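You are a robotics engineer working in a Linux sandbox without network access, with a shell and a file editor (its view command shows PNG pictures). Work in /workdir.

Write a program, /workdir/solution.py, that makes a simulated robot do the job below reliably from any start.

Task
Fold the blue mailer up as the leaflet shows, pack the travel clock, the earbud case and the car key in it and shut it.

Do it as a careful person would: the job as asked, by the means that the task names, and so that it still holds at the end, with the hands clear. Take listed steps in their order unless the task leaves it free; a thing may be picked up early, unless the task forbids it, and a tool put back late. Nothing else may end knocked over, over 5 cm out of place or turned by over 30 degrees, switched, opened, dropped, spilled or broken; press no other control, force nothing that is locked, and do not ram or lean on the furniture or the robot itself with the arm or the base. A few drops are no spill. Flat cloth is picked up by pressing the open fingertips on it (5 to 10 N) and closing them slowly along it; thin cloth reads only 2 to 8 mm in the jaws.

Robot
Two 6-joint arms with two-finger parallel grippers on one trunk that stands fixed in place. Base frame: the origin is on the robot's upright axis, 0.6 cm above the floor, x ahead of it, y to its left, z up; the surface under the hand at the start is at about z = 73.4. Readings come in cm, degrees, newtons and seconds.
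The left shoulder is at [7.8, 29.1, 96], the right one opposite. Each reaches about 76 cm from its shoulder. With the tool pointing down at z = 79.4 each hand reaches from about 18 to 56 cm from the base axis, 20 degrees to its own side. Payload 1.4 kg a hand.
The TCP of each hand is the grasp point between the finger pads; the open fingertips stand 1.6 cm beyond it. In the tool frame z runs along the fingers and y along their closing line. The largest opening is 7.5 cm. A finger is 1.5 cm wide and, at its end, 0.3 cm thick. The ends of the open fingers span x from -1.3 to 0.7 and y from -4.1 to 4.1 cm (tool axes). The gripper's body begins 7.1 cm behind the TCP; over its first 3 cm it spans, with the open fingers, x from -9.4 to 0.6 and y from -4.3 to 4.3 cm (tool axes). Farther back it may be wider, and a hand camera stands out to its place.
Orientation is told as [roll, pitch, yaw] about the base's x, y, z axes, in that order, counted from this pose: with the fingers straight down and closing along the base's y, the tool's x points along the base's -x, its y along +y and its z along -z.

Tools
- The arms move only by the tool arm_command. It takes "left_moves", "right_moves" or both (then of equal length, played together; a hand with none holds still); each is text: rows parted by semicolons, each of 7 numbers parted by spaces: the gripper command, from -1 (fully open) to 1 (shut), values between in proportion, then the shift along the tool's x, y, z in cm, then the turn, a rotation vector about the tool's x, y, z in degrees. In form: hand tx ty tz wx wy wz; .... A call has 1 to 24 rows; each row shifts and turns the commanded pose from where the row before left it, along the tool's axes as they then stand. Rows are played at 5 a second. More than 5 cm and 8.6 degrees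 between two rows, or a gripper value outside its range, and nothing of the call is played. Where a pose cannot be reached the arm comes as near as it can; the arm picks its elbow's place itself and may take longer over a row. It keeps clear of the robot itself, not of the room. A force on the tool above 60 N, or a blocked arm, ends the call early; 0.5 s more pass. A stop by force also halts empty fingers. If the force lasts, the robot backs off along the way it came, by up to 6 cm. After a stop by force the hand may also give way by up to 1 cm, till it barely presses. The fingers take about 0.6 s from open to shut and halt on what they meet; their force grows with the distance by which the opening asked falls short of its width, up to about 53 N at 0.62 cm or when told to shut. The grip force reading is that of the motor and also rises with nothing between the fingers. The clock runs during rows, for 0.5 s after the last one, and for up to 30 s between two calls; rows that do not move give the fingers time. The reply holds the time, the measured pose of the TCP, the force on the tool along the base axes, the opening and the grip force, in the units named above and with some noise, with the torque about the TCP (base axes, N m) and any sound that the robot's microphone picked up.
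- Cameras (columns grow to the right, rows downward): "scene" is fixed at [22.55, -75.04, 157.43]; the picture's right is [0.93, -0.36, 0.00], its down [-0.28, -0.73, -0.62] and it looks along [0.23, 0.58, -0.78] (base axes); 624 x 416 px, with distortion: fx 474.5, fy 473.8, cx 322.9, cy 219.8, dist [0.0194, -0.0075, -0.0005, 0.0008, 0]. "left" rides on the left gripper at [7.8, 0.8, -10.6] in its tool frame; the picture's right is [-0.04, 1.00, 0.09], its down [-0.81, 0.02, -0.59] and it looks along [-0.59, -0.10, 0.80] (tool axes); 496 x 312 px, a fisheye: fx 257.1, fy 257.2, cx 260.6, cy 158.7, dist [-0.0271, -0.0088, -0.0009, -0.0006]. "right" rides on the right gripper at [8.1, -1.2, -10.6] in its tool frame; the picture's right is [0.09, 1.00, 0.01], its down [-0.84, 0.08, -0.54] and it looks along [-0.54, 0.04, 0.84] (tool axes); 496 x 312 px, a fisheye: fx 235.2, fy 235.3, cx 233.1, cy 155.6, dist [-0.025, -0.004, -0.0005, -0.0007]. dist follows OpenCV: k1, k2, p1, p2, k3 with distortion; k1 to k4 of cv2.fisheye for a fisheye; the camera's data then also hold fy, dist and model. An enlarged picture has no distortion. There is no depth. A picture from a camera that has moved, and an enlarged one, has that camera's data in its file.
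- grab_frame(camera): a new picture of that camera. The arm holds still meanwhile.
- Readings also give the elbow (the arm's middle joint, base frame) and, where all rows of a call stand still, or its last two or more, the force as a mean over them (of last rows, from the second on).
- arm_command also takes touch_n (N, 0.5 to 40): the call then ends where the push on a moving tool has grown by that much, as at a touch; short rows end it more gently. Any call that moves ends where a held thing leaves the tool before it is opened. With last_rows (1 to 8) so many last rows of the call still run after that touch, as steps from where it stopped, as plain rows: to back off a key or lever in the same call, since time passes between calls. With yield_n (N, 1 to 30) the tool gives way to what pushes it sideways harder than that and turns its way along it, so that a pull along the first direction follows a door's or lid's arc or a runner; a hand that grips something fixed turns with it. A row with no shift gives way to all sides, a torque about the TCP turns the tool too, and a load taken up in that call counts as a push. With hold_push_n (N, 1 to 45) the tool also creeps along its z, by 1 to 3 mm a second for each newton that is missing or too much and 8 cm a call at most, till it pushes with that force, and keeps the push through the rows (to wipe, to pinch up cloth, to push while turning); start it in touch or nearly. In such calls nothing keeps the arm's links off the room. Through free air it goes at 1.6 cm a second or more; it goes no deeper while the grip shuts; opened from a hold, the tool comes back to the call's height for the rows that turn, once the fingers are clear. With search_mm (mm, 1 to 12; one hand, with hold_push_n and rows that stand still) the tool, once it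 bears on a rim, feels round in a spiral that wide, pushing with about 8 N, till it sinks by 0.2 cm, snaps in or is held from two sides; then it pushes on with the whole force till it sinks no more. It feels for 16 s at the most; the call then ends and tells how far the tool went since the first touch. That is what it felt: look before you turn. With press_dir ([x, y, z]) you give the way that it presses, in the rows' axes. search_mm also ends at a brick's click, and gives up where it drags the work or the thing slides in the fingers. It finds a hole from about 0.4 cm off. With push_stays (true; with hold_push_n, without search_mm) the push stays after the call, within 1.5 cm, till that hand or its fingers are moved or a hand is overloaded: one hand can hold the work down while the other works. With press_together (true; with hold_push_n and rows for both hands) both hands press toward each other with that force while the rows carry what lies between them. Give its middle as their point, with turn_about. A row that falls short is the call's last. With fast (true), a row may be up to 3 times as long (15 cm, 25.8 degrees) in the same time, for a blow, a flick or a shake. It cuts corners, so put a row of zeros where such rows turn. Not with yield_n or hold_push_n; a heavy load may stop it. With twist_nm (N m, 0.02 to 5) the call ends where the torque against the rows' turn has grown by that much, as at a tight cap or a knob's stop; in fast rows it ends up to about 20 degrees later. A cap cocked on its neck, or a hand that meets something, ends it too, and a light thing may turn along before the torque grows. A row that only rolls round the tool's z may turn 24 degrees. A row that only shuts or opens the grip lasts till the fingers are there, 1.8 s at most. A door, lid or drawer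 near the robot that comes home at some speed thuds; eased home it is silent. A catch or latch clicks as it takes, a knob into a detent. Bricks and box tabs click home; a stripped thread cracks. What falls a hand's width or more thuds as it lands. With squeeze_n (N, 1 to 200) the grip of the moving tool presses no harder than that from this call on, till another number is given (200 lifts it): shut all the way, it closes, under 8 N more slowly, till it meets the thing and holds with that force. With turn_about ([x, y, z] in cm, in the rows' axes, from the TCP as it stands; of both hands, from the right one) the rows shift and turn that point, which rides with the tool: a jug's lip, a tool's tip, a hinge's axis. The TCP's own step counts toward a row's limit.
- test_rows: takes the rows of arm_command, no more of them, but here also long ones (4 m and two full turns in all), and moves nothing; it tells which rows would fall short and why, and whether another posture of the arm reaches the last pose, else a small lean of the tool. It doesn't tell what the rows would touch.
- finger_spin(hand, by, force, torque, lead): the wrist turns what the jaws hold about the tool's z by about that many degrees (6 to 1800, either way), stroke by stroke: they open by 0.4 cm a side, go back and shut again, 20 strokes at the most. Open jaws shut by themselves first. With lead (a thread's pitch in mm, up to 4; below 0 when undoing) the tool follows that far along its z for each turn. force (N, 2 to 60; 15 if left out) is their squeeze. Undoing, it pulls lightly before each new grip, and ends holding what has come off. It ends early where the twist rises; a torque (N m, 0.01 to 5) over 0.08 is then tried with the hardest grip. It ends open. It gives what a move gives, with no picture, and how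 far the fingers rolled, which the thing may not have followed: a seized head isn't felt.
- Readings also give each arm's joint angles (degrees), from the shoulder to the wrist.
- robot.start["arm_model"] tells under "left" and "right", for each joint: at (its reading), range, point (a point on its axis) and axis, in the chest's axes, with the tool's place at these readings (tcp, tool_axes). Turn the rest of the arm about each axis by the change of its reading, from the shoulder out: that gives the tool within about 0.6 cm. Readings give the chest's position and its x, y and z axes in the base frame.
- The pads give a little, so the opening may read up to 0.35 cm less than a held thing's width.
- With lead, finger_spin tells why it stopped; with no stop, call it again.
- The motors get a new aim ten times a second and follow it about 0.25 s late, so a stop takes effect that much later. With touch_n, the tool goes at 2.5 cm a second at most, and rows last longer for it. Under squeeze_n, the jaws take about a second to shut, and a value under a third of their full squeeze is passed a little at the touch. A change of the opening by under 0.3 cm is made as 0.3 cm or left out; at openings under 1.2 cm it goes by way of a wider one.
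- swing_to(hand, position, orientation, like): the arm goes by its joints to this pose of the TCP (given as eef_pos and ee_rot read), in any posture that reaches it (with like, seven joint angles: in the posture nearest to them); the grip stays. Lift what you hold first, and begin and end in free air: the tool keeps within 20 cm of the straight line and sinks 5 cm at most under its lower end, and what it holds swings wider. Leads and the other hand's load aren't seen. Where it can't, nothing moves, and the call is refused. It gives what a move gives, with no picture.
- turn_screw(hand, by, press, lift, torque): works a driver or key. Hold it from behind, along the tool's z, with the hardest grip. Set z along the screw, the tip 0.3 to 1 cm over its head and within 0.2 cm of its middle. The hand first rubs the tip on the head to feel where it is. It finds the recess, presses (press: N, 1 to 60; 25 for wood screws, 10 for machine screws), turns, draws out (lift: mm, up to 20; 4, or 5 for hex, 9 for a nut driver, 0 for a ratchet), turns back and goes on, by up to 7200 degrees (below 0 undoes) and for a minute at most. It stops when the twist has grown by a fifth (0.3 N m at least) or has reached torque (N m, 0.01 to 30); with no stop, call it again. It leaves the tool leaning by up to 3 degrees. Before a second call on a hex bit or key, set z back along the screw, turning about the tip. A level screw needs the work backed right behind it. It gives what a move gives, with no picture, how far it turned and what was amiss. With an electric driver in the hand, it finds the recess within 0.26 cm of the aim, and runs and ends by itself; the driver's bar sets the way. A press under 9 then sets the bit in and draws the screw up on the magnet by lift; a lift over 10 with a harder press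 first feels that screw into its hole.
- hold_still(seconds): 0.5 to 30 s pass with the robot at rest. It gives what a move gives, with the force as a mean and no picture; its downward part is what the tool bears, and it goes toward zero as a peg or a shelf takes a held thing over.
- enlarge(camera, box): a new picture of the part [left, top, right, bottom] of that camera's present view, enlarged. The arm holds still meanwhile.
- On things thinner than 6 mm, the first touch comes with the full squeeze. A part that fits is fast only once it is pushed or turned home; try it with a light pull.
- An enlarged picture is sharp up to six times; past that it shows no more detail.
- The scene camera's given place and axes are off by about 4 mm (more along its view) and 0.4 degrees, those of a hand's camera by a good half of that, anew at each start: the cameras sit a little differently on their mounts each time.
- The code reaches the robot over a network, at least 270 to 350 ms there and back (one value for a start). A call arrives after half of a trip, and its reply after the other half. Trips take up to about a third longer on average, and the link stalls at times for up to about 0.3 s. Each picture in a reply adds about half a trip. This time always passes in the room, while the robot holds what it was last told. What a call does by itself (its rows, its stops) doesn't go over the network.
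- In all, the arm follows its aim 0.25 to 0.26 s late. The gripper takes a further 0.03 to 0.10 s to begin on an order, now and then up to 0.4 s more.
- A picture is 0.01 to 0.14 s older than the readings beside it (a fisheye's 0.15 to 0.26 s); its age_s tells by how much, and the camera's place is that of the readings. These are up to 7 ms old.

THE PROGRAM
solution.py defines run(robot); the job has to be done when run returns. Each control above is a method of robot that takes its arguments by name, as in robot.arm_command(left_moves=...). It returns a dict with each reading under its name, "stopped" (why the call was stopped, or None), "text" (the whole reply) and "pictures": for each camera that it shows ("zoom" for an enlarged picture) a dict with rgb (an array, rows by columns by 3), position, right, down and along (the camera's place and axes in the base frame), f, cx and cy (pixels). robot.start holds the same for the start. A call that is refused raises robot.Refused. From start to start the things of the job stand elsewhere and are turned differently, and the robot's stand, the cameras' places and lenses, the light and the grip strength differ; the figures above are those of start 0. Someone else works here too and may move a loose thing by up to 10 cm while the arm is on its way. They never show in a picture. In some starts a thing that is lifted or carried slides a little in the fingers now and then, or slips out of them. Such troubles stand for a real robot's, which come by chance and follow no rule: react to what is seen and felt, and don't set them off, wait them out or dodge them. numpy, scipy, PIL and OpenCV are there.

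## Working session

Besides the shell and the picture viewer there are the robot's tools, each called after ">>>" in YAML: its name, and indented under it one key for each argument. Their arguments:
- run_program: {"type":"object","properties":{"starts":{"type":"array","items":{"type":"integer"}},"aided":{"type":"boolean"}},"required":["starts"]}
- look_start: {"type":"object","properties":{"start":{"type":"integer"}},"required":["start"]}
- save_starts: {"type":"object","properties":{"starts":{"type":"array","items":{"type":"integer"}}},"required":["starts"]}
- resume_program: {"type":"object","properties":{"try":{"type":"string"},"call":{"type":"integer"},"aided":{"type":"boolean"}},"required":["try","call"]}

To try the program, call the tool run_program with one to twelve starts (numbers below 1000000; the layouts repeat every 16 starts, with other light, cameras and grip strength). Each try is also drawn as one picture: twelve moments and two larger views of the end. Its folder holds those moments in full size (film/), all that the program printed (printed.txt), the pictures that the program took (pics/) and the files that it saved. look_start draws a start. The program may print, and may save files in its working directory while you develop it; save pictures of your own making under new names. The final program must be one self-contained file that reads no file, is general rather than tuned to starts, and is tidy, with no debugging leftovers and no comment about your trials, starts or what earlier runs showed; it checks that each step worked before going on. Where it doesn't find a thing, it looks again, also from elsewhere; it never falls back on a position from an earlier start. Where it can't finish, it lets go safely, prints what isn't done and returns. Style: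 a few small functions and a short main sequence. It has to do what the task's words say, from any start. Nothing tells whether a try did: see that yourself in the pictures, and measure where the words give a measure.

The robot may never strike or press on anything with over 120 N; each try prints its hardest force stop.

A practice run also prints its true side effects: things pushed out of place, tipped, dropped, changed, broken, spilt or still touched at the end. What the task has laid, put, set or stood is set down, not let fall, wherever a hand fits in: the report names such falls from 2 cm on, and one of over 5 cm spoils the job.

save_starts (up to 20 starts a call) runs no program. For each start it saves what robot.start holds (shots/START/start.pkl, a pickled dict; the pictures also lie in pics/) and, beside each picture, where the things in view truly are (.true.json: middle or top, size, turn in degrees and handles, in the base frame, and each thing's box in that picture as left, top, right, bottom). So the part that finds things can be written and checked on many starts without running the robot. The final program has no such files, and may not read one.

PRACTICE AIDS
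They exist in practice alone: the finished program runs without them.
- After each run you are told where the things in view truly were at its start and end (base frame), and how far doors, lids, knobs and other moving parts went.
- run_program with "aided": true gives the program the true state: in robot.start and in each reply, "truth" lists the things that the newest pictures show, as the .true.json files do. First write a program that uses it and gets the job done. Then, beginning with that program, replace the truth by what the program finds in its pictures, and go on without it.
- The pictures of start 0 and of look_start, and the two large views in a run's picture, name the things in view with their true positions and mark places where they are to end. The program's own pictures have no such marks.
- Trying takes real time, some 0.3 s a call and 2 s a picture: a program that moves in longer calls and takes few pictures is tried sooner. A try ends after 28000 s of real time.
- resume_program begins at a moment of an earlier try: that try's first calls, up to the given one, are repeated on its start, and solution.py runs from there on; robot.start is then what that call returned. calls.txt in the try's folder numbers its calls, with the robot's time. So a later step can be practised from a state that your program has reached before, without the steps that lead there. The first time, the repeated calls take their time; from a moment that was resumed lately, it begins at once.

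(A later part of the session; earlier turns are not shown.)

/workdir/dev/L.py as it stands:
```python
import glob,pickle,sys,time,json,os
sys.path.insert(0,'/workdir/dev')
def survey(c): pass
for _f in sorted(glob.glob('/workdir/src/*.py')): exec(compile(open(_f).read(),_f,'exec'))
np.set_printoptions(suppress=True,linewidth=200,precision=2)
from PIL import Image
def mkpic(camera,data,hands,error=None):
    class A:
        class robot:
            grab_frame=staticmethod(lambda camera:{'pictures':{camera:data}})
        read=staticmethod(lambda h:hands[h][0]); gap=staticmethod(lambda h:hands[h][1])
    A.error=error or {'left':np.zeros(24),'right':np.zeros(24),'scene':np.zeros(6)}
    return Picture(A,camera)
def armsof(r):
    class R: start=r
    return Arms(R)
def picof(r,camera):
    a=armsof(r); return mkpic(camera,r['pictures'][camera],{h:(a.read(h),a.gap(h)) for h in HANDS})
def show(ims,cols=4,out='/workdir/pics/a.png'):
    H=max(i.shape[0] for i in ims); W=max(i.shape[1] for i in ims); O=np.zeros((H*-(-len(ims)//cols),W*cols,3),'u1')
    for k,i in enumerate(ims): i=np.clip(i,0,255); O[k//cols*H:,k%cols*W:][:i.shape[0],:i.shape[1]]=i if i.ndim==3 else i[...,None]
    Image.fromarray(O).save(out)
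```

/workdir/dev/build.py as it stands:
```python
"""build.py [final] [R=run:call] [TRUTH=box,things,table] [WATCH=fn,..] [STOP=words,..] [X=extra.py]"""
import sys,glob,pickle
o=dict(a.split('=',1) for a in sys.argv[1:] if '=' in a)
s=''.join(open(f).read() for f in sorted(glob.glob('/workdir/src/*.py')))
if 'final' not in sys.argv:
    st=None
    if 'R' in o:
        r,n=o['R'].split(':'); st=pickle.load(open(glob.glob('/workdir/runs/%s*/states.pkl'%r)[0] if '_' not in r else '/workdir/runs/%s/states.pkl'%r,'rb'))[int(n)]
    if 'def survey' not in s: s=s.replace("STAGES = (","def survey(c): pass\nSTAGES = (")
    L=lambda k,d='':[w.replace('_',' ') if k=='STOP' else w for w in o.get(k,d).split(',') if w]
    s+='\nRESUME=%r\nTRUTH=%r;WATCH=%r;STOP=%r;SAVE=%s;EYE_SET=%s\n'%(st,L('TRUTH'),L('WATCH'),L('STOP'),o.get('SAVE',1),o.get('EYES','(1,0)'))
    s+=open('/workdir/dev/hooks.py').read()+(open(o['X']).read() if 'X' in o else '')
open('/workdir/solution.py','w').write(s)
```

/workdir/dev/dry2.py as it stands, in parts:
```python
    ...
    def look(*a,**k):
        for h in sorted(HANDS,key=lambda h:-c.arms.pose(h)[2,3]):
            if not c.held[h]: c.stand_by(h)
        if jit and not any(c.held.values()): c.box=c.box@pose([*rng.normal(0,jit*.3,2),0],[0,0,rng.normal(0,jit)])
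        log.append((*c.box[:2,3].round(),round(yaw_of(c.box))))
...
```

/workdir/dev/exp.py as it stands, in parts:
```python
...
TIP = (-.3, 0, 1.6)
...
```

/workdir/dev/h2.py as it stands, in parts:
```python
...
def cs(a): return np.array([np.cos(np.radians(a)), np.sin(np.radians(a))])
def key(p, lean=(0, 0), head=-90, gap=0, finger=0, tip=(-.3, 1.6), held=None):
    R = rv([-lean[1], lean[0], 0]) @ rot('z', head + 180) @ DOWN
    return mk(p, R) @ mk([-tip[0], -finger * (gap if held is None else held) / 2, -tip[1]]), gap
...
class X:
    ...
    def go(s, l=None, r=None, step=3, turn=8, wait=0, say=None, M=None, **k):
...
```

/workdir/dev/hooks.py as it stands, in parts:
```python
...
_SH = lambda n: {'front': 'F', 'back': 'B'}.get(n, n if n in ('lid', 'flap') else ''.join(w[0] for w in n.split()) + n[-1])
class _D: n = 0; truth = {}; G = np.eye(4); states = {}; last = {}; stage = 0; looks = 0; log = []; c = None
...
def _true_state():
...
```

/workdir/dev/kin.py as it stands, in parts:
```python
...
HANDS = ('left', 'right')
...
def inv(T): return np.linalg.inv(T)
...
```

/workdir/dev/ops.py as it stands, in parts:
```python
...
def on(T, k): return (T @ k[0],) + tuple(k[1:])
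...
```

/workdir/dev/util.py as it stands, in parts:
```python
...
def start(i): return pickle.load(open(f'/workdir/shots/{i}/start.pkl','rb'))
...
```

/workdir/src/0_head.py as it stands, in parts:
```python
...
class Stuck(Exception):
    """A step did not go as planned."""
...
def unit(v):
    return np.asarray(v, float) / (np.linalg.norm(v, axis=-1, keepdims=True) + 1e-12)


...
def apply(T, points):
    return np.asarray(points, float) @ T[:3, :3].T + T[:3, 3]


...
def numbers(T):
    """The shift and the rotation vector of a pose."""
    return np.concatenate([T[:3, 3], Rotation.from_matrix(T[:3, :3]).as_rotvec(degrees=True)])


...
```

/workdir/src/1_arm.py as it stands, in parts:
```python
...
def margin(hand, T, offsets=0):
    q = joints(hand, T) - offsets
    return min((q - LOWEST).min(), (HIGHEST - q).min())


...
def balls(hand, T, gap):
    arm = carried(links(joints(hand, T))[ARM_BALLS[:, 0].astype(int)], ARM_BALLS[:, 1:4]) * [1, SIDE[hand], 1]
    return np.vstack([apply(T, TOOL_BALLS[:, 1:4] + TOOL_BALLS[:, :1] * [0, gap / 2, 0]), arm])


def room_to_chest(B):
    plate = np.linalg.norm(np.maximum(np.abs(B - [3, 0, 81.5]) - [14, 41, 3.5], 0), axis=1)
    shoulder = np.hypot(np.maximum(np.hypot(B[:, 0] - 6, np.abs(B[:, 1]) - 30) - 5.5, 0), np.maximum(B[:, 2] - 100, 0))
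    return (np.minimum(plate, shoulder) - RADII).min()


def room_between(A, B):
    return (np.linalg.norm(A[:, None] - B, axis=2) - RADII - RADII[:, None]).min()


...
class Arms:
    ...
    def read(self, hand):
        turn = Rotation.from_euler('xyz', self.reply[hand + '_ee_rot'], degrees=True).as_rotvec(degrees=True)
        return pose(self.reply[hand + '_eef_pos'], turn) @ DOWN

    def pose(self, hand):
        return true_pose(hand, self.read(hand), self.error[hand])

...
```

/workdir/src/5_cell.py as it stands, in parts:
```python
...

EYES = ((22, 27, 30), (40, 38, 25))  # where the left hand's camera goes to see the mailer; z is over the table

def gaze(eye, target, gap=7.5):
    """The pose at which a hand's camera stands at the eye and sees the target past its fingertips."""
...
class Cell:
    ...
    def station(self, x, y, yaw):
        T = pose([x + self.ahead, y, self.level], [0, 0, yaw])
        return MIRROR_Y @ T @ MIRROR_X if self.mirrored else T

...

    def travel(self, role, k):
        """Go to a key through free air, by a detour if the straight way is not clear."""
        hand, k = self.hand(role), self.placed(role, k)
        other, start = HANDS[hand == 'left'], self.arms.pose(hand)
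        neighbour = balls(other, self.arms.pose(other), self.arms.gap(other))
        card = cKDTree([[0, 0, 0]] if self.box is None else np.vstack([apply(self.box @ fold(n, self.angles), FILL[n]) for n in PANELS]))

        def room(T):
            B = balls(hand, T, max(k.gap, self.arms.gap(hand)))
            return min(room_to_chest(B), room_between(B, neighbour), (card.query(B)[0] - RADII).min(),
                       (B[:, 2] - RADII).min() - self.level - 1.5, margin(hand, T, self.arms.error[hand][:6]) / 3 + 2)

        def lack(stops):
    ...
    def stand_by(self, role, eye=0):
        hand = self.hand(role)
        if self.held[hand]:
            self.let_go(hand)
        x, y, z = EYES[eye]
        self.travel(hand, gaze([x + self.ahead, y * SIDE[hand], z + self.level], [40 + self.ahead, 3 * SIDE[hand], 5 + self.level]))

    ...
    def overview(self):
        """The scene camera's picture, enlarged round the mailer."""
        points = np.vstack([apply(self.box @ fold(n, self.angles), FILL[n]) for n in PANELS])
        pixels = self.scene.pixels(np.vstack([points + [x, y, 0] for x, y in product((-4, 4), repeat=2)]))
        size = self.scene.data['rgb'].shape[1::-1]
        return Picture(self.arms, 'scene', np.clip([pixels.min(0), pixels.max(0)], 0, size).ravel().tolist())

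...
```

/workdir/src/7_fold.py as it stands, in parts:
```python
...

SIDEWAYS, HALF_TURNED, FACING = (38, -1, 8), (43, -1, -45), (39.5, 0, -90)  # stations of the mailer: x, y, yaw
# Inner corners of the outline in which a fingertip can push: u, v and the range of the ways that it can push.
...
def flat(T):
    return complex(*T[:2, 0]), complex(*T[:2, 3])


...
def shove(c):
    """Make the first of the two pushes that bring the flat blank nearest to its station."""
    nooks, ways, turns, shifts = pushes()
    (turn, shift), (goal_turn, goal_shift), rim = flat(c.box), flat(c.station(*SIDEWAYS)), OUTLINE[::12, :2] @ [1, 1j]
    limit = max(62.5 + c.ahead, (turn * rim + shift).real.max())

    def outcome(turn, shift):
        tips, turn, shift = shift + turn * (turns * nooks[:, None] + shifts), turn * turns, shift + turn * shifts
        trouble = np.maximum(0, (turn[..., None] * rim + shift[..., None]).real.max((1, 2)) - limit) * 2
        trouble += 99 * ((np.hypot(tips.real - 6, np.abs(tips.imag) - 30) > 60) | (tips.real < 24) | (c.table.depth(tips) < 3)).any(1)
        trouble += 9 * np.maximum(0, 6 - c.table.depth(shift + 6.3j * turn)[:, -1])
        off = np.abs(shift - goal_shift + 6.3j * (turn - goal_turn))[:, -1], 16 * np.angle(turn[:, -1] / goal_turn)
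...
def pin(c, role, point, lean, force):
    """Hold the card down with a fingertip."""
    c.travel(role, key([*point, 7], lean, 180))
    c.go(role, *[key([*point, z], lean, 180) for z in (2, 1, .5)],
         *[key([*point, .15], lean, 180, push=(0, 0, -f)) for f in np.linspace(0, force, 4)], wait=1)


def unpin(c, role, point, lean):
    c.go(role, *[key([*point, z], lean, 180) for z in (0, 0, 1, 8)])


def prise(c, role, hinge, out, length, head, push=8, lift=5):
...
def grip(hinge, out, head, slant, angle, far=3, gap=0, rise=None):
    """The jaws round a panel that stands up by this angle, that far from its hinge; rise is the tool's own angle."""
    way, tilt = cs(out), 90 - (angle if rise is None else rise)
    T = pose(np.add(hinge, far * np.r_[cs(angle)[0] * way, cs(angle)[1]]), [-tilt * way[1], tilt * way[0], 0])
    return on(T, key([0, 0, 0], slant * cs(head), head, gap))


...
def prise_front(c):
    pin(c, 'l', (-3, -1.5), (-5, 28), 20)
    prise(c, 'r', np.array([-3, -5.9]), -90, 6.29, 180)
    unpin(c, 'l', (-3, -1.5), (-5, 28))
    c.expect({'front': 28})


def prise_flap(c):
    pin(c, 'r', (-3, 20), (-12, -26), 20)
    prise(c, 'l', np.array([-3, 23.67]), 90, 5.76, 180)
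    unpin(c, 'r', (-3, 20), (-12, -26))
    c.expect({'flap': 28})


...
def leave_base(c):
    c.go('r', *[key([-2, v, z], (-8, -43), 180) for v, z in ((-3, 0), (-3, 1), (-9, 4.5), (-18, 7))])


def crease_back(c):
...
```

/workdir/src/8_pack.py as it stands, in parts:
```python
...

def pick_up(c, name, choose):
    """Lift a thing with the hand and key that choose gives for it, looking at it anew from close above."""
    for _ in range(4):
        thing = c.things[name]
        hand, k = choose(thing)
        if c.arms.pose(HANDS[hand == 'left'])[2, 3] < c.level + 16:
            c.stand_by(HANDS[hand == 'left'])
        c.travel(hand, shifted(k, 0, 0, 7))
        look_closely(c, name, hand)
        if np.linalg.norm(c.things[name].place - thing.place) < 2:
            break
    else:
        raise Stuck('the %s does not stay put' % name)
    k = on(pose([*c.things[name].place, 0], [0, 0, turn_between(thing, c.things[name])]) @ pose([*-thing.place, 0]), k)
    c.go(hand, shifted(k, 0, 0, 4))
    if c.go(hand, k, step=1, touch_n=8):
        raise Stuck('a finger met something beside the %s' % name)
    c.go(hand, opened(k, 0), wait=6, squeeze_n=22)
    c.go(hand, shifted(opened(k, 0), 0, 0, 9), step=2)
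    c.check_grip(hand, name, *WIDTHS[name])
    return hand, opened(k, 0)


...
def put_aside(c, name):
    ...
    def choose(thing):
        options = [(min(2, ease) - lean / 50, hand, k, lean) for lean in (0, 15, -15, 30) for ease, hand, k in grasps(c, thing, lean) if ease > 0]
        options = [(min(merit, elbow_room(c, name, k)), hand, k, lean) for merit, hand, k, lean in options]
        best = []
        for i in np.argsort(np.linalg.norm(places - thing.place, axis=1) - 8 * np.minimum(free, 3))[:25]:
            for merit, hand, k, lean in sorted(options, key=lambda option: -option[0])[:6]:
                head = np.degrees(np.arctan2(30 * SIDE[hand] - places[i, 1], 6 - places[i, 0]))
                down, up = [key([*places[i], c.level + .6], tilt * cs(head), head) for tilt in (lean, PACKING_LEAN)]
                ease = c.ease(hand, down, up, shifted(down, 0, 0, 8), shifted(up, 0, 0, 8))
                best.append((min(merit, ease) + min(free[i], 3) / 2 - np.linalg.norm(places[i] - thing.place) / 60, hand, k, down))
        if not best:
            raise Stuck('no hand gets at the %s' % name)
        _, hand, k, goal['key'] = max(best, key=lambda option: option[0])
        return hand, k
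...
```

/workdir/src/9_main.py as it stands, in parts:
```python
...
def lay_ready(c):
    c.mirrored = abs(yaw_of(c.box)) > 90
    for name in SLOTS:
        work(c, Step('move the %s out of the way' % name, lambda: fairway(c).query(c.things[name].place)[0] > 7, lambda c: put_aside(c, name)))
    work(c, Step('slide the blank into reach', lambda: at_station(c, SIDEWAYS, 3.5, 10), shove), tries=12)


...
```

```bash
cd /workdir/dev; sed -i 's/c.mirrored = abs(yaw_of(c.box)) > 90/c.mirrored = bool(abs(yaw_of(c.box)) > 90)/' ../src/9_main.py; export OMP_NUM_THREADS=1; (timeout 560 python3 dry2.py 0 1 2 3 4 5 6 7 > /tmp/o1 2>&1 &  timeout 560 python3 dry2.py 8 9 10 11 12 13 14 15 > /tmp/o2 2>&1; wait); cat /tmp/o1 /tmp/o2 | uniq | cut -c1-420
```

```text
To pack the earbud case: no hand gets at the earbud case
STUCK pack the three things could not pack the earbud case
0 calls,rows [226, 1859] 4s {'shove': 2, 'face_robot': 1, 'put_aside': 4} {'look/t': [10.4, 4.6, -1.2], 'prise_front': [41.9, 3.6, 0.0], 'prise_flap/t': [38.4, 1.7, -1.0], 'prise_flap': [42.1, 1.7, -1.2], 'face_robot/t': [26.7, 6.1, -4.4], 'face_robot': [27.1, 3.9, -5.2]}
1 calls,rows [324, 2636] 6s {'put_aside': 1, 'shove': 2, 'face_robot': 1} {'look/t': [17.5, 3.6, 0.9], 'prise_front': [32.3, 4.9, -0.2], 'prise_flap': [40.9, 1.8, -0.7], 'raise_back/t': [35.2, 1.5, 20.3], 'raise_back': [5.7, 0.2, 6.4], 'face_robot/t': [24.4, 7.1, -4.4], 'face_robot': [24.8, 4.4, -5.2]}
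2 calls,rows [327, 2658] 6s {'put_aside': 2, 'shove': 1, 'face_robot': 1} {'look/t': [18.7, 4.0, -1.3], 'prise_front': [37.4, 3.1, -0.1], 'prise_flap/t': [35.7, 0.5, -1.1], 'prise_flap': [42.3, 0.5, -1.0], 'face_robot/t': [24.9, 6.9, -4.4], 'face_robot': [25.4, 4.3, -5.2]}
3 calls,rows [346, 2811] 6s {'put_aside': 3, 'shove': 2, 'face_robot': 1} {'look/t': [3.2, 5.2, -0.2], 'prise_front': [38.9, 3.8, -0.1], 'prise_flap/t': [37.6, 1.6, 0.1], 'prise_flap': [42.0, 1.6, -1.1], 'face_robot/t': [25.3, 6.7, -4.4], 'face_robot': [25.8, 4.2, -5.2]}
4 calls,rows [358, 2929] 7s {'put_aside': 3, 'shove': 4, 'face_robot': 1} {'look/t': [11.2, 3.6, -0.2], 'prise_front': [35.4, 4.1, -0.2], 'prise_flap/t': [30.8, 1.4, 0.2], 'prise_flap': [42.5, 1.4, -0.9], 'face_robot/t': [24.5, 7.0, -4.4], 'face_robot': [25.0, 4.4, -5.2]}
5 calls,rows [325, 2712] 6s {'put_aside': 1, 'shove': 2, 'face_robot': 1} {'look/t': [18.7, 4.2, 0.6], 'prise_front': [32.2, 3.6, -0.2], 'prise_flap/t': [35.9, 0.2, 0.8], 'prise_flap': [33.8, 0.2, -0.7], 'raise_back/t': [34.0, 0.7, 20.2], 'raise_back': [5.7, -2.2, 6.4], 'face_robot/t': [24.4, 7.1, -4.4], 'face_robot': [24.8, 4.4, -5.2]}
6 calls,rows [340, 2817] 7s {'put_aside': 2, 'shove': 3, 'face_robot': 1} {'look/t': [3.2, 5.2, -0.1], 'prise_front': [36.0, 4.6, -0.1], 'prise_flap/t': [34.4, 2.0, 0.3], 'prise_flap': [42.9, 2.0, -0.9], 'face_robot/t': [25.3, 6.7, -4.4], 'face_robot': [25.8, 4.2, -5.2]}
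7 calls,rows [339, 2787] 7s {'put_aside': 2, 'shove': 3, 'face_robot': 1} {'look/t': [18.7, 7.7, 0.2], 'prise_front': [32.5, 6.9, -0.1], 'prise_flap/t': [32.7, 4.3, 0.5], 'prise_flap': [40.6, 4.3, -0.9], 'raise_back': [3.2, 5.3, 6.7], 'face_robot/t': [23.0, 9.0, -4.6], 'face_robot': [23.8, 7.1, -5.4]}
8 calls,rows [343, 2817] 7s {'put_aside': 2, 'shove': 3, 'face_robot': 1} {'look/t': [12.0, 4.6, -1.7], 'prise_front': [40.8, 3.1, -0.0], 'prise_flap/t': [14.7, 0.9, -1.5], 'prise_flap': [44.0, 0.9, -1.1], 'face_robot/t': [26.7, 6.0, -4.4], 'face_robot': [27.1, 3.9, -5.2]}
9 calls,rows [336, 2724] 6s {'put_aside': 2, 'shove': 2, 'face_robot': 1} {'look/t': [17.9, 5.3, 0.7], 'prise_front': [38.3, 5.0, -0.1], 'prise_flap/t': [36.3, 2.9, 1.5], 'prise_flap': [40.2, 2.9, -1.1], 'face_robot/t': [25.0, 6.3, -4.4], 'face_robot': [25.4, 4.3, -5.2]}
10 calls,rows [334, 2697] 6s {'put_aside': 2, 'shove': 2, 'face_robot': 1} {'look/t': [3.2, 4.8, -0.5], 'prise_front': [35.2, 4.8, -0.1], 'prise_flap/t': [38.1, 1.9, -0.3], 'prise_flap': [43.2, 1.9, -0.8], 'face_robot/t': [26.3, 6.2, -4.4], 'face_robot': [26.7, 4.0, -5.2]}
11 calls,rows [338, 2712] 7s {'put_aside': 3, 'shove': 1, 'face_robot': 1} {'look/t': [14.9, 6.0, -2.3], 'shove': [3.2, 11.5, 22.9], 'prise_front': [33.2, 5.8, -0.1], 'prise_flap/t': [40.9, 2.7, -2.0], 'prise_flap': [42.9, 2.7, -1.6], 'raise_back/t': [38.2, 1.3, 20.5], 'raise_back': [3.1, 1.2, 6.4], 'face_robot/t': [26.1, 8.0, -4.6], 'face_robot': [26.7, 6.4, -5.4]}
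12 calls,rows [350, 2885] 7s {'put_aside': 3, 'shove': 3, 'face_robot': 1} {'look/t': [15.1, 4.8, -0.1], 'prise_front': [38.1, 4.1, -0.1], 'prise_flap/t': [37.8, 1.6, 0.2], 'prise_flap': [44.1, 1.6, -0.9], 'face_robot/t': [26.2, 6.3, -4.4], 'face_robot': [26.6, 4.0, -5.2]}
13 calls,rows [339, 2788] 7s {'put_aside': 2, 'shove': 3, 'face_robot': 1} {'look/t': [3.0, 5.6, -1.0], 'prise_front': [37.6, 3.8, -0.1], 'prise_flap/t': [31.8, 1.6, -0.8], 'prise_flap': [40.1, 1.6, -1.2], 'face_robot/t': [24.2, 7.2, -4.4], 'face_robot': [24.7, 4.5, -5.2], 'pack/t': [3.2, 4.6, 3.5]}
14 calls,rows [334, 2734] 7s {'put_aside': 2, 'shove': 2, 'face_robot': 1} {'look/t': [13.3, 4.1, -0.0], 'prise_front': [37.8, 4.3, -0.1], 'prise_flap/t': [38.2, 1.7, 0.4], 'prise_flap': [44.7, 1.7, -0.9], 'crease_back/t': [27.3, 1.1, 15.8], 'face_robot/t': [26.5, 5.7, -4.4], 'face_robot': [26.9, 3.9, -5.2]}
15 calls,rows [357, 2949] 7s {'put_aside': 3, 'shove': 4, 'face_robot': 1} {'look/t': [12.6, 3.3, -1.4], 'prise_front': [40.7, 2.6, -0.1], 'prise_flap/t': [37.7, 0.4, -1.2], 'prise_flap': [43.9, 0.4, -1.1], 'face_robot/t': [26.2, 6.3, -4.4], 'face_robot': [26.6, 4.0, -5.2]}
```

```bash
cd /workdir/dev; cat > /tmp/a.py <<'E'
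import sys; sys.path.insert(0,'/workdir/dev')
from L import *
NM=['f']*10+['plate']*4+['motor','boom','cam','j6','j5motor','j4','fore','fore','fore','fore']
def pair(M,kl,kr):
    A,B=balls('left',M@kl.pose,kl.gap),balls('right',M@kr.pose,kr.gap); D=np.linalg.norm(A[:,None]-B,axis=2)-RADII-RADII[:,None]; i,j=np.unravel_index(D.argmin(),D.shape)
    return '%.1f %s-%s ch %.1f %.1f m %d %d'%(D.min(),NM[i],NM[j],room_to_chest(A),room_to_chest(B),margin('left',M@kl.pose),margin('right',M@kr.pose))
if __name__=='__main__':
  M=pose([38,-1,74],[0,0,8])
  for pv,lean in ((20,(-12,-26)),(19,(-8,-32)),(18,(-5,-35)),(17,(-5,-30))):
    print(pv,lean,[pair(M,key([-2,v,z],(0,7),180,4,1),key([-2,pv,0],lean,180)) for v,z in((29.4,0),(26.1,5.2))])
  for pv,lean in ((-1.5,(-5,28)),(0,(-5,32)),(1,(-5,30))):
    print(pv,lean,[pair(M,key([-2,pv,0],lean,180),key([-2,v,z],(0,-7),180,4,-1)) for v,z in((-12.2,0),(-8.5,5.7))])
  for e in ((22,27,30),(22,33,30),(24,36,28)):
    g=gaze(np.add(e,[0,0,74]),[40,3,79]); gr=Key(MIRROR_Y@g.pose@MIRROR_Y,7.5)
    for st in((43,-1,-45),(39.5,0,-90)):
      M=pose([*st[:2],74],[0,0,st[2]]); print(e,st,[pair(np.eye(4),on(M,grip((-u,-5.9,0),-90,180,sl,a,far)),gr) for u,sl in((2,12),(4.8,34)) for a,far in((66,9.5),(85,3))])
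E
cp /tmp/a.py pr.py; python3 pr.py
```

```text
20 (-12, -26) ['2.6 f-f ch 4.6 3.7 m 47 53', '-0.2 f-plate ch 8.0 3.7 m 51 53']
19 (-8, -32) ['4.1 f-f ch 4.6 4.8 m 47 58', '1.6 f-plate ch 8.0 4.8 m 51 58']
18 (-5, -35) ['5.3 f-f ch 4.6 5.7 m 47 60', '3.0 f-plate ch 8.0 5.7 m 51 60']
17 (-5, -30) ['5.8 f-f ch 4.6 5.7 m 47 57', '3.1 f-plate ch 8.0 5.7 m 51 57']
-1.5 (-5, 28) ['3.8 f-f ch 6.5 10.1 m 65 52', '0.9 plate-f ch 6.5 11.9 m 65 41']
0 (-5, 32) ['5.8 f-f ch 6.2 10.1 m 59 52', '3.0 plate-f ch 6.2 11.9 m 59 41']
1 (-5, 30) ['6.6 f-f ch 6.1 10.1 m 58 52', '3.7 plate-f ch 6.1 11.9 m 58 41']
(22, 27, 30) (43, -1, -45) ['-4.4 j4-f ch 8.0 9.0 m 29 37', '5.6 j4-f ch 9.8 9.0 m 47 37', '-1.7 j5motor-f ch 2.7 9.0 m 57 37', '7.9 j5motor-f ch 5.3 9.0 m 54 37']
(22, 27, 30) (39.5, 0, -90) ['3.3 j5motor-f ch 6.0 9.0 m 51 37', '9.3 j4-f ch 10.7 9.0 m 61 37', '13.7 j5motor-f ch 5.9 9.0 m 26 37', '17.9 plate-f ch 10.7 9.0 m 44 37']
(22, 33, 30) (43, -1, -45) ['0.5 j5motor-f ch 8.0 9.3 m 29 29', '10.9 j5motor-f ch 9.8 9.3 m 47 29', '3.6 j5motor-f ch 2.7 9.3 m 57 29', '13.4 j5motor-f ch 5.3 9.3 m 54 29']
(22, 33, 30) (39.5, 0, -90) ['8.9 j5motor-f ch 6.0 9.3 m 51 29', '14.7 j5motor-f ch 10.7 9.3 m 61 29', '19.6 j5motor-f ch 5.9 9.3 m 26 29', '23.2 plate-f ch 10.7 9.3 m 44 29']
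(24, 36, 28) (43, -1, -45) ['2.4 j5motor-f ch 8.0 11.4 m 29 28', '11.8 j5motor-f ch 9.8 11.4 m 47 28', '5.5 j5motor-f ch 2.7 11.4 m 57 28', '15.1 j5motor-f ch 5.3 11.4 m 54 28']
(24, 36, 28) (39.5, 0, -90) ['11.4 j5motor-f ch 6.0 11.4 m 51 28', '16.3 j5motor-f ch 10.7 11.4 m 61 28', '22.4 j5motor-f ch 5.9 11.4 m 26 28', '24.9 plate-f ch 10.7 11.4 m 44 28']
```

```bash
cd /workdir/src; cat > ../dev/ed.py <<'E'
def ed(f,*pairs):
    import glob
    f=glob.glob('/workdir/src/%s*'%f)[0] if '/' not in f else f
    s=open(f).read()
    for a,b in zip(pairs[::2],pairs[1::2]):
        assert a in s,(f,a[:70]); s=s.replace(a,b)
    open(f,'w').write(s)
def redef(f,code):
    """replace top-level defs (or methods, if indented) of the same name; new ones go before the next known one"""
    import glob,re
    f=glob.glob('/workdir/src/%s*'%f)[0] if '/' not in f else f
    s=open(f).read(); code=code.strip('\n'); ind=re.match(' *',code).group(); gap='\n\n' if ind else '\n\n\n'; pend=''
    for part in re.split(r'\n+(?=%s(?:def|class) )'%ind,code):
        name=re.match(r' *((?:def|class) \w+)',part).group(1)
        m=re.search(r'^%s%s[(:].*\n(?:(?:%s .*)?\n)*'%(ind,name,ind),s,re.M)
        if not m: pend+=part+gap; continue
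        tail=m.group()[len(m.group().rstrip('\n')):]; s=s[:m.start()]+pend+part+tail+s[m.end():]; pend=''
    open(f,'w').write(s+pend)
def undef(f,*names):
    import glob,re
    f=glob.glob('/workdir/src/%s*'%f)[0]; s=open(f).read()
    for n in names:
        s,k=re.subn(r'^(?:def|class) %s[(:].*\n(?:(?: .*)?\n)*'%n,'',s,flags=re.M); assert k==1,n
    open(f,'w').write(s)
E
cd ../dev; python3 - <<'E'
from ed import *
ed('5',"EYES = ((22, 27, 30), (40, 38, 25))","EYES = ((23, 31, 30), (40, 38, 25), (28, 48, 27))",
"""        neighbour = balls(""","""        if not self.held[other] and room_between(balls(hand, *k[:2]), balls(other, self.arms.pose(other), 7.5)) < 4 and make_way:
            self.stand_by(other, 2)
        neighbour = balls(""","def travel(self, role, k):","def travel(self, role, k, make_way=True):","5 + self.level]))","5 + self.level]), False)")
ed('7',"pin(c, 'l', (-3, -1.5), (-5, 28)","pin(c, 'l', (-3, -.3), (-5, 30)","pin(c, 'r', (-3, 20), (-12, -26)","pin(c, 'r', (-1.5, 18.5), (-6, -33)","[-3, 23.67]","[-1.5, 23.67]",
"np.linspace(0, force, 4)], wait=1)\n","np.linspace(0, force, 4)], wait=1)\n    c.held[c.hand(role)] = 'card'\n",
"for z in (0, 0, 1, 8)])\n","for z in (0, 0, 1, 8)])\n    c.held[c.hand(role)] = None\n",
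"(-9, 4.5), (-18, 7))])\n","(-9, 4.5), (-18, 7))])\n    c.held[c.hand('r')] = None\n","(38, -1, 8)","(38.5, -1, 7)")
ed('9',"SIDEWAYS, 3.5, 10","SIDEWAYS, 2.5, 7")
ed('8',"""        if not best:
            raise Stuck('no hand gets at the %s' % name)""","""        if not best:
            rake(c, thing)
            raise Stuck('the %s lay too far out to take' % name)""")
redef('8','''
def rake(c, thing):
    """Draw a thing toward the nearer shoulder with the fingertips."""
    hand = HANDS[int(thing.place[1] < 0)]
    way = unit([6, 30 * SIDE[hand]] - thing.place)
    keys = [key([*(thing.place + far * way), c.level + z], lean * way, np.degrees(np.arctan2(way[1], way[0])), 2)
            for far, z, lean in ((-6, 5, 50), (-6, .7, 50), (0, .7, 35), (7, .7, 20), (5, 7, 20))]
    c.travel(hand, keys[0])
    c.go(hand, *keys[1:], step=1.5)
    c.things[thing.name] = thing._replace(place=thing.place + 9 * way)
def pick_up'''+open('/workdir/src/8_pack.py').read().split('def pick_up')[1].split('\n\n\n')[0])
E
export OMP_NUM_THREADS=1; (timeout 560 python3 dry2.py 0 1 2 5 7 > /tmp/o1 2>&1 &  timeout 560 python3 dry2.py 8 9 11 14 15 > /tmp/o2 2>&1; wait); cat /tmp/o1 /tmp/o2 | uniq | cut -c1-320; python3 build.py TRUTH=box,things,table WATCH=roll_side,shut,crease_back,fold_wing; python3 -c "import sys; sys.path.insert(0,'..'); import solution"
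```

```text
To pack the earbud case: the earbud case lay too far out to take
0 calls,rows [317, 2645] 6s {'shove': 2, 'face_robot': 1, 'put_aside': 1} {'crease_back/t': [3.2, 4.8, 15.8], 'face_robot/t': [3.2, 6.1, 8.7]}
1 calls,rows [325, 2673] 6s {'put_aside': 1, 'shove': 2, 'face_robot': 1} {'prise_front': [32.3, 4.5, 1.5], 'raise_back/t': [30.9, 1.5, 27.4], 'raise_back': [4.5, 0.2, 6.5], 'face_robot/t': [3.2, 7.1, 8.6]}
2 calls,rows [328, 2690] 6s {'put_aside': 2, 'shove': 1, 'face_robot': 1} {'face_robot/t': [3.2, 6.9, 8.6]}
5 calls,rows [332, 2762] 6s {'put_aside': 1, 'shove': 3, 'face_robot': 1} {'raise_back': [4.5, 0.3, 6.5], 'face_robot/t': [3.2, 7.1, 8.6]}
7 calls,rows [342, 2829] 6s {'put_aside': 2, 'shove': 3, 'face_robot': 1} {'raise_back': [3.1, 6.9, 6.9], 'face_robot/t': [3.2, 9.0, 8.9]}
8 calls,rows [344, 2844] 6s {'put_aside': 2, 'shove': 3, 'face_robot': 1} {'face_robot/t': [3.2, 6.0, 8.7]}
9 calls,rows [336, 2766] 6s {'put_aside': 2, 'shove': 2, 'face_robot': 1} {'face_robot/t': [3.2, 6.9, 8.6], 'shut/t': [3.1, 10.1, 10.8]}
11 calls,rows [339, 2764] 6s {'put_aside': 3, 'shove': 1, 'face_robot': 1} {'shove': [3.2, 12.4, 25.3], 'raise_back/t': [36.0, 1.3, 27.6], 'raise_back': [3.1, 1.2, 6.5], 'face_robot/t': [3.2, 8.0, 9.1]}
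14 calls,rows [334, 2765] 7s {'put_aside': 2, 'shove': 2, 'face_robot': 1} {'face_robot/t': [3.1, 6.1, 8.7], 'shut/t': [3.2, 9.7, 10.8]}
15 calls,rows [358, 2975] 7s {'put_aside': 3, 'shove': 4, 'face_robot': 1} {'face_robot/t': [3.2, 6.3, 8.7]}
```

```bash
cd /workdir/dev; python3 - <<'E'
from ed import *
ed('7',"SIDEWAYS, HALF_TURNED, FACING = (38.5, -1, 7),","LAID, SIDEWAYS, HALF_TURNED, FACING = (39, -1, 1), (38.5, -1, 7),","flat(c.station(*SIDEWAYS))","flat(c.station(*LAID))")
ed('9',"SIDEWAYS, 2.5, 7","LAID, 2.5, 6")
E
python3 dry2.py 1 | cut -c1-300; python3 build.py TRUTH=box,things,table WATCH=roll_side,shut,crease_back,fold_wing
```

```text
1 calls,rows [331, 2728] 6s {'put_aside': 1, 'shove': 3, 'face_robot': 1} {'face_robot/t': [3.2, 7.1, 8.6]}
```

>>> run_program:
  starts: [9,14]
  aided: true

```text
start 9: the program ran to its end; ended at 496 s after 279 calls; force stops 0; side effects: none; picture: runs/064_start9/film.png
truly, at the start (base frame, cm): blue mailer middle [45.7, -8.9, 74.5], turned -32.0 degrees; travel clock middle [33.7, 18.9, 75.3], turned 125.0 degrees; blue mailer inside top [45.9, -8.6, 74.7], turned -32.0 degrees; earbud case middle [45.5, 25.3, 75.5], turned 83.0 degrees; car key middle [28.8, -40.8, 75.2], turned -50.0 degrees; blue mailer front wall middle [40.9, -16.5, 74.5], turned to 0.0 degrees (shut 90.0, open 0.0); blue mailer left front ear middle [30.7, -10.0, 74.5], turned to -0.0 degrees (shut 90.0, open 0.0); blue mailer left inner wall middle [28.9, 1.7, 74.5], turned to 0.0 degrees (shut 90.0, open 0.0); blue mailer left wall top middle [31.8, -0.1, 74.5], turned to 0.0 degrees (shut 90.0, open 0.0); blue mailer left outer wall middle [34.7, -2.0, 74.5], turned to -0.0 degrees (shut 90.0, open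 0.0); blue mailer right front ear middle [51.2, -22.9, 74.5], turned to -0.0 degrees (shut 90.0, open 0.0); blue mailer left back ear middle [40.2, 5.1, 74.5], turned to 0.0 degrees (shut 90.0, open 0.0); blue mailer right outer wall middle [56.7, -15.8, 74.5], turned to -0.0 degrees (shut 90.0, open 0.0); blue mailer left lid wing middle [46.0, 12.2, 74.5], turned to 0.0 degrees (shut 90.0, open 0.0); blue mailer back wall middle [50.6, -1.2, 74.5], turned to -0.0 degrees (shut 90.0, open 0.0); blue mailer right wall top middle [59.7, -17.7, 74.5], turned to 0.0 degrees (shut 90.0, open 0.0)
truly, at the end (base frame, cm): blue mailer middle [38.8, -2.3, 74.5], turned -3.0 degrees; travel clock middle [38.6, 41.6, 75.3], turned 110.0 degrees; blue mailer inside top [38.9, -1.9, 74.7], turned -3.0 degrees; earbud case middle [48.8, 38.1, 75.5], turned 114.0 degrees; car key middle [28.8, -40.8, 75.2], turned -50.0 degrees; blue mailer left lid wing middle [28.7, 16.2, 74.6], turned to 0.6 degrees (shut 90.0, open 0.0); blue mailer left front ear middle [26.3, -10.6, 74.5], turned to -0.0 degrees (shut 90.0, open 0.0); blue mailer lid middle [39.7, 15.6, 74.5], turned to -0.0 degrees (shut 90.0, open 0.0); blue mailer tuck flap middle [40.1, 24.1, 74.5], turned to 0.1 degrees (shut 90.0, open 0.0); blue mailer front wall middle [38.4, -11.3, 74.5], turned to 0.1 degrees (shut 90.0, open 0.0); blue mailer left back ear middle [27.2, 7.2, 74.5], turned to 0.0 degrees (shut 90.0, open 0.0); blue mailer back wall middle [39.3, 6.8, 74.5], turned to 0.0 degrees (shut 90.0, open 0.0); blue mailer left outer wall middle [25.9, -1.7, 74.5], turned to 0.0 degrees (shut 90.0, open 0.0); blue mailer left wall top middle [22.4, -1.5, 74.5], turned to -0.0 degrees (shut 90.0, open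 0.0); blue mailer right lid wing middle [50.7, 15.2, 74.5], turned to 0.1 degrees (shut 90.0, open 0.0); blue mailer left inner wall middle [19.0, -1.3, 74.5], turned to -0.0 degrees (shut 90.0, open 0.0)
truly, parts that move: blue mailer front wall turns from 90 (shut) to 0 (open) degrees: 0 at the start, 0 to 0.1 on the way, 0.1 at the end; blue mailer left front ear turns from 90 (shut) to 0 (open) degrees: -0 at the start, -0 to -0 on the way, -0 at the end; blue mailer left inner wall turns from 90 (shut) to 0 (open) degrees: 0 at the start, 0 to 0 on the way, -0 at the end; blue mailer left wall top turns from 90 (shut) to 0 (open) degrees: 0 at the start, 0 to 0 on the way, -0 at the end; blue mailer left outer wall turns from 90 (shut) to 0 (open) degrees: -0 at the start, -0 to -0 on the way, 0 at the end; blue mailer right front ear turns from 90 (shut) to 0 (open) degrees: -0 at the start, -0 to 0.1 on the way, 0.1 at the end; blue mailer left back ear turns from 90 (shut) to 0 (open) degrees: 0 at the start, 0 to 0 on the way, 0 at the end; blue mailer right outer wall turns from 90 (shut) to 0 (open) degrees: -0 at the start, -0 to -0 on the way, 0 at the end
cal [-0.42  0.2  -0.39  0.11] [-0.9  0.7  0.2  1.8 -1.1 -1.2] [ 0.1  0.9 -0.4  2.9 -0.1 -2.4] #88
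survey #103 0 {'case': ([45.0, 25.5], 173), ' key': ([28.4, -40.6], 40), 'lock': ([33.2, 19.1], 215)}
   !! #109 stopped in row 5 (left hand): the held thing left the tool; the commanded pose is now the measured o []
To move the earbud case out of the way: the earbud case is not in the jaws
move earbud case out o   #120 (45.3 -8.7 -32) 
   !! #127 stopped in row 6 (left hand): the held thing left the tool; the commanded pose is now the measured o ['heard: thud']
To move the earbud case out of the way: the earbud case is not in the jaws
move earbud case out o   #138 (45.3 -8.7 -32) 
move travel clock out    #157 (45.3 -8.7 -32) 
slide blank into reach   #171 (42.3 1.2 -24) 
slide blank into reach   #184 (35.7 -0.8 -2) 
slide blank into reach   #198 (37.1 0.7 3) 
slide blank into reach   #211 (38.4 -2.1 -3) 
lift front wall   #228 (38.4 -2.1 -3) 
lift front wall   #245 (38.4 -2.1 -3) 
lift front wall   #262 (38.4 -2.1 -3) 
lift front wall   #279 (38.4 -2.1 -3) 
Stopped: could not lift the front wall. Not done: raise the front and back walls; fold the ears in; lock the side walls; pack the three things; shut the lid.
calls 279 cpu 12 clock 495.2

start 14: the program ran to its end; ended at 446 s after 236 calls; force stops 0; side effects: none; picture: runs/064_start14/film.png
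truly, at the start (base frame, cm): blue mailer middle [45.1, -18.6, 73.7], turned 5.0 degrees; travel clock middle [40.4, 19.6, 74.4], turned 134.0 degrees; blue mailer inside top [45.0, -18.2, 73.8], turned 5.0 degrees; earbud case middle [31.4, 6.6, 74.5], turned 115.0 degrees; car key middle [58.4, -41.1, 74.4], turned -160.0 degrees; blue mailer left lid wing middle [32.6, -1.5, 73.7], turned to 0.0 degrees (shut 90.0, open 0.0); blue mailer left outer wall middle [32.1, -19.6, 73.7], turned to -0.0 degrees (shut 90.0, open 0.0); blue mailer left wall top middle [28.6, -19.9, 73.7], turned to -0.0 degrees (shut 90.0, open 0.0); blue mailer left front ear middle [33.7, -28.4, 73.7], turned to -0.0 degrees (shut 90.0, open 0.0); blue mailer left back ear middle [32.2, -10.7, 73.7], turned to 0.0 degrees (shut 90.0, open 0.0); blue mailer left inner wall middle [25.2, -20.2, 73.7], turned to -0.0 degrees (shut 90.0, open 0.0); blue mailer tuck flap middle [42.9, 7.8, 73.7], turned to -0.0 degrees (shut 90.0, open 0.0); blue mailer lid middle [43.6, -0.7, 73.7], turned to -0.0 degrees (shut 90.0, open 0.0); blue mailer front wall middle [45.8, -27.6, 73.7], turned to 0.0 degrees (shut 90.0, open 0.0); blue mailer back wall middle [44.3, -9.5, 73.7], turned to -0.0 degrees (shut 90.0, open 0.0); blue mailer right lid wing middle [54.6, 0.3, 73.7], turned to 0.0 degrees (shut 90.0, open 0.0)
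truly, at the end (base frame, cm): blue mailer middle [39.9, -1.9, 73.7], turned 3.0 degrees; travel clock middle [38.9, 41.9, 74.4], turned 111.0 degrees; blue mailer inside top [39.9, -1.5, 73.9], turned 3.0 degrees; earbud case middle [50.7, 39.0, 74.5], turned 102.0 degrees; car key middle [58.4, -41.1, 74.4], turned -160.0 degrees; blue mailer left lid wing middle [27.8, 15.4, 73.7], turned to 0.0 degrees (shut 90.0, open 0.0); blue mailer left front ear middle [28.4, -11.5, 73.7], turned to 0.0 degrees (shut 90.0, open 0.0); blue mailer tuck flap middle [38.3, 24.6, 73.7], turned to 0.0 degrees (shut 90.0, open 0.0); blue mailer lid middle [38.8, 16.0, 73.7], turned to 0.0 degrees (shut 90.0, open 0.0); blue mailer front wall middle [40.5, -10.9, 73.7], turned to 0.1 degrees (shut 90.0, open 0.0); blue mailer left back ear middle [27.3, 6.3, 73.7], turned to 0.0 degrees (shut 90.0, open 0.0); blue mailer back wall middle [39.4, 7.2, 73.7], turned to -0.0 degrees (shut 90.0, open 0.0); blue mailer left outer wall middle [27.0, -2.7, 73.7], turned to 0.1 degrees (shut 90.0, open 0.0); blue mailer left wall top middle [23.5, -2.9, 73.7], turned to -0.0 degrees (shut 90.0, open 0.0); blue mailer left inner wall middle [20.1, -3.1, 73.7], turned to -0.0 degrees (shut 90.0, open 0.0); blue mailer right lid wing middle [49.9, 16.8, 73.7], turned to 0.0 degrees (shut 90.0, open 0.0)
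truly, parts that move: blue mailer left lid wing turns from 90 (shut) to 0 (open) degrees: 0 at the start, 0 to 0 on the way, 0 at the end; blue mailer left outer wall turns from 90 (shut) to 0 (open) degrees: -0 at the start, -0 to 0.1 on the way, 0.1 at the end; blue mailer left wall top turns from 90 (shut) to 0 (open) degrees: -0 at the start, -0 to -0 on the way, -0 at the end; blue mailer left front ear turns from 90 (shut) to 0 (open) degrees: -0 at the start, -0 to -0 on the way, 0 at the end; blue mailer left back ear turns from 90 (shut) to 0 (open) degrees: 0 at the start, 0 to 0 on the way, 0 at the end; blue mailer left inner wall turns from 90 (shut) to 0 (open) degrees: -0 at the start, -0 to -0 on the way, -0 at the end; blue mailer tuck flap turns from 90 (shut) to 0 (open) degrees: -0 at the start, -0 to -0 on the way, 0 at the end; blue mailer lid turns from 90 (shut) to 0 (open) degrees: -0 at the start, -0 to -0 on the way, 0 at the end
cal [-0.67 -0.14  0.14  0.12] [0.  0.7 0.3 0.2 0.1 2.8] [-0.   0.4 -0.   3.1  1.3  1.3] #88
survey #103 0 {'case': ([30.7, 6.4], 205), ' key': ([57.8, -41.2], -70), 'lock': ([39.7, 19.5], 224)}
move earbud case out o   #122 (44.4 -18.7 5) 
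move travel clock out    #141 (44.4 -18.7 5) 
slide blank into reach   #155 (43.0 -2.5 4) 
slide blank into reach   #168 (39.5 -1.0 3) 
lift front wall   #185 (39.4 -1.3 3) 
lift front wall   #202 (39.3 -1.6 3) 
lift front wall   #219 (39.2 -1.8 4) 
lift front wall   #236 (39.2 -2.0 4) 
Stopped: could not lift the front wall. Not done: raise the front and back walls; fold the ears in; lock the side walls; pack the three things; shut the lid.
calls 236 cpu 11 clock 444.9
```

```bash
cd /workdir; grep -n -A14 "STEP move earbud" runs/064_start9/detail.txt | cut -c1-170 | head -24; for s in 9 14; do grep -A9 "STEP lift front" runs/064_start$s/detail.txt | head -9| cut -c1-170; done; grep -E "hold|edge|top" runs/042*/printed.txt | head -6; sed -n 104,112p runs/064_start9/calls.txt
```

```text
1:STEP move earbud case out o
2-#106 pick_up left tip [-18.3  28.9   4.7] lag [ 0.  -0.   0.1 -0.3 -0.  -0.1] F [-0.8, -0.7, 1.0] gap 7.5 
3-#107 pick_up left tip [-18.4  28.9   0.8] lag [ 0.   0.   0.2 -0.3  0.1  0. ] F [0.3, 0.1, 0.2] gap 7.5 
4-#108 pick_up left tip [-18.3  28.8   0.7] lag [ 0.  -0.1  0.1 -0.3 -0.1 -0.1] F [2.2, 0.0, 4.3] gap 4.5 
5-#110 pick_up left tip [-18.4  28.8   9.6] lag [-0.1  0.  -0.  -0.3  0.2  0.2] F [-3.1, 0.1, -0.3] gap 0.99 
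6-#111 let_go left tip [-18.4  28.8  16.8] lag [-0.  -0.1 -0.2  0.2 -0.1 -0.1] F [-0.4, -0.9, -1.1] gap 3.5 
7-LOOK   #120 (45.3 -8.7 -32) 
8:STEP move earbud case out o
9-#123 pick_up left tip [-19.5  28.9   4.8] lag [ 0.  -0.1  0.2 -0.1 -0.2 -0.1] F [-0.2, 0.3, 0.6] gap 7.5 
10-#124 pick_up left tip [-19.5  28.9   0.8] lag [ 0.  -0.   0.2 -0.  -0.1  0. ] F [-0.2, 0.4, 0.5] gap 7.5 
11-#125 pick_up left tip [-19.5  28.9   0.7] lag [ 0.1 -0.   0.1 -0.1 -0.   0. ] F [-0.4, 0.1, -0.3] gap 4.5 
12-#126 pick_up left tip [-19.5  28.9   9.4] lag [ 0.   0.  -0.2 -0.1  0.1  0.1] F [0.2, 0.4, -0.2] gap 4.5 
13-#129 let_go left tip [-21.1  43.1  14.8] lag [ 0.2 -0.   0.   0.1 -0.4 -0. ] F [-2.8, -0.6, -1.6] gap 0.0 
14-LOOK   #138 (45.3 -8.7 -32) 
15-STEP move travel clock out 
16-#141 pick_up left tip [-24.9  17.1   4.7] lag [ 0.  -0.   0.1 -0.3 -0.1 -0. ] F [-1.2, 0.3, 1.0] gap 7.5 
17-#142 pick_up left tip [-25.   17.1   0.8] lag [-0.1 -0.1  0.2 -0.3 -0.1  0. ] F [-0.1, -0.3, 1.2] gap 7.5 
18-#143 pick_up left tip [-24.9  17.2   0.7] lag [ 0.   0.   0.1 -0.1  0.  -0. ] F [-0.7, -0.2, 1.0] gap 5.12 
19-#144 pick_up left tip [-25.   17.1   9.5] lag [-0.1 -0.  -0.1 -0.1 -0.1  0. ] F [0.6, -0.4, -1.5] gap 5.12 
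20-#146 set_down left tip [-33.   39.1   0.7] lag [ 0.  -0.   0.1 -0.   0.1 -0. ] F [-0.5, 0.3, 1.0] gap 5.12 
21-#147 set_down left tip [-33.1  39.1   0.7] lag [-0.1 -0.   0.1 -0.1  0.2  0.1] F [1.2, -1.0, -0.4] gap 7.1 
22-#148 set_down left tip [-33.   39.1   8.4] lag [-0.  -0.  -0.2 -0.   0.1  0.1] F [0.1, -0.3, -0.7] gap 7.1 
STEP lift front wall
#213 pin l tip [-3.5  0.2 -0.4] lag [  1.3  -3.8   2.9 -11.2  -0.8   0. ] F [2.4, -0.2, 25.2] gap 0.0 
#215 prise r tip [ -2.9 -10.5   1.4] lag [ 0.1  0.2  0.2  0.4 -0.2 -0.2] F [0.7, 0.0, 0.6] gap 4.0 
#216 prise r tip [-2.8 -9.7  0.2] lag [-0.9 -2.4 -0.5 -6.8  1.7  0.4] F [-2.9, -7.7, 1.4] gap 4.06 
#217 prise r tip [-1.9 -3.4  6.2] lag [ 0.1  0.1  0.1  0.1 -0.1  0.1] F [-1.4, -0.8, 0.1] gap 4.0 
#218 prise r tip [ -3.  -12.1   9.3] lag [ 0.   0.1  0.   0.2  0.1 -0.3] F [-0.4, 0.0, -0.6] gap 4.0 
#219 unpin l tip [-2.9 -0.3  7.9] lag [ 0.1 -0.  -0.1 -0.3  0.1  0.1] F [-1.0, 0.5, -0.3] gap 0.0 
LOOK   #228 (38.4 -2.1 -3) 
STEP lift front wall
STEP lift front wall
#170 pin l tip [-3.5  0.3 -0.5] lag [  1.5  -3.7   2.8 -11.1  -1.3   0. ] F [0.8, 2.2, 25.5] gap 0.0 
#172 prise r tip [ -3.  -10.7   1.4] lag [-0.   0.   0.2  0.  -0.2  0.1] F [0.2, 0.2, 0.8] gap 4.0 
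#173 prise r tip [-3.1 -9.7  0.3] lag [-0.7 -2.4 -0.3 -6.8  0.7  0.2] F [0.0, -7.0, 3.0] gap 4.03 
#174 prise r tip [-2.2 -3.7  6. ] lag [ 0.  -0.   0.1  0.4 -0.   0.3] F [-0.8, -1.1, 0.4] gap 4.0 
#175 prise r tip [ -3.  -12.3   9.1] lag [-0.  -0.1 -0.1  0.   0.5 -0.3] F [0.5, 0.2, -0.6] gap 4.0 
#176 unpin l tip [-3.1 -0.4  7.9] lag [-0.1 -0.1 -0.1 -0.3  0.3  0.2] F [0.4, 0.4, -2.5] gap 0.0 
LOOK   #185 (39.4 -1.3 3) 
STEP lift front wall
   hold l tip [-3.55 -1.01 -0.63] lag [ 0.7  3.5  2.5 10.   1.  -0.5] F [1.0, -2.9, 27.5] T [0.16, 0.07, -0.01] gap 0.0 35.7
   edge r tip [-2.93 -9.64  0.18] lag [-0.9  2.2 -0.4  5.8  1.5  0. ] F [-0.2, 7.0, 4.1] T [0.24, 0.03, 0.02] gap 4.06 3.9
   top r tip [-3.03 -6.92  5.49] lag [-1.   3.2 -0.7  6.8  2.  -0.2] F [-2.2, 8.3, 5.1] T [0.26, -0.03, 0.01] gap 4.1 3.7
LOOK top [39.    4.68] 73.5 -177.3 tilt 0 F=56 #10
   hold r tip [-3.39 18.99 -0.51] lag [  2.7  -5.3   4.4 -14.8  -4.1   1. ] F [0.7, -3.0, 22.8] T [-0.1, 0.1, -0.01] gap 0.0 38.8
   edge l tip [-2.7  27.37  0.07] lag [-0.1 -2.6 -0.1 -7.3 -0.3  2.2] F [1.3, -7.8, 6.4] T [-0.31, -0.01, 0.06] gap 4.06 3.5
104 159.0 s arm_command
105 159.3 s grab_frame
106 160.6 s arm_command
107 163.1 s arm_command
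108 167.1 s arm_command
109 169.2 s arm_command
110 170.3 s arm_command
111 172.3 s arm_command
112 174.3 s arm_command
```

```bash
cd /workdir/dev; cat > /tmp/x.py <<'E'
def peek(c,tag=''):
    _D.since=_D.n; c.overview(); t=_true_state(); r=c.arms.reply
    print(tag,numbers(inv(c.box)@t['box'])[[0,1,2,5]].round(1),' '.join('%s=%.0f'%(_SH(n),a) for n,a in sorted(t['angles'].items()) if abs(a-_D.last.get(n,0))>.5),*[(apply(inv(c.box)@c.arms.pose(h),TIP).round(1).tolist(),r[h+'_ft_force']) for h in HANDS])
def main(c):
    def tr(role,hinge,out,length,push,lift):
        way=cs(out); head=180
        def at(far, z, along=0, up=0): return key([*(hinge + far * way), z], 7 * way, head, 4, np.sign(cs(head - 90) @ way), [*along * way, up])
        c.travel(role, at(length + .5, 6)); c.go(role, at(length + .5, 1), wait=1)
        c.go(role, *[at(length + .5, -.15, 0, -7)] * 2, *[at(length, -.15, -p, -f) for p,f in np.linspace((6,7),(push,5),5)], step=.5, wait=1); peek(c,'edge')
        k=lambda a:at(*(length * cs(a) - [0, .15]), *(lift * min(1, a / 20) * cs(a + 90) - push * cs(a)))
        for a in (0,5,12,20,35,50,65): c.go(role,k(a),step=.7); peek(c,a)
        c.go(role, at(*(length + 2.5) * cs(45)), at(length + 2, 9)); peek(c,'rest')
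    pin(c,'l',(-3,-.3),(-5,30),32); tr('r',np.array([-3,-5.9]),-90,6.29,15,5); unpin(c,'l',(-3,-.3),(-5,30)); c.look((0,))
    pin(c, 'r', (-1.5, 18.5), (-6, -33), 32); tr('l',np.array([-1.5,23.67]),90,5.76,12,5); unpin(c,'r', (-1.5, 18.5), (-6, -33)); c.look((0,))
E
python3 build.py TRUTH=box,things,table R=064_start9:211 X=/tmp/x.py
```

```text
(no output)
```

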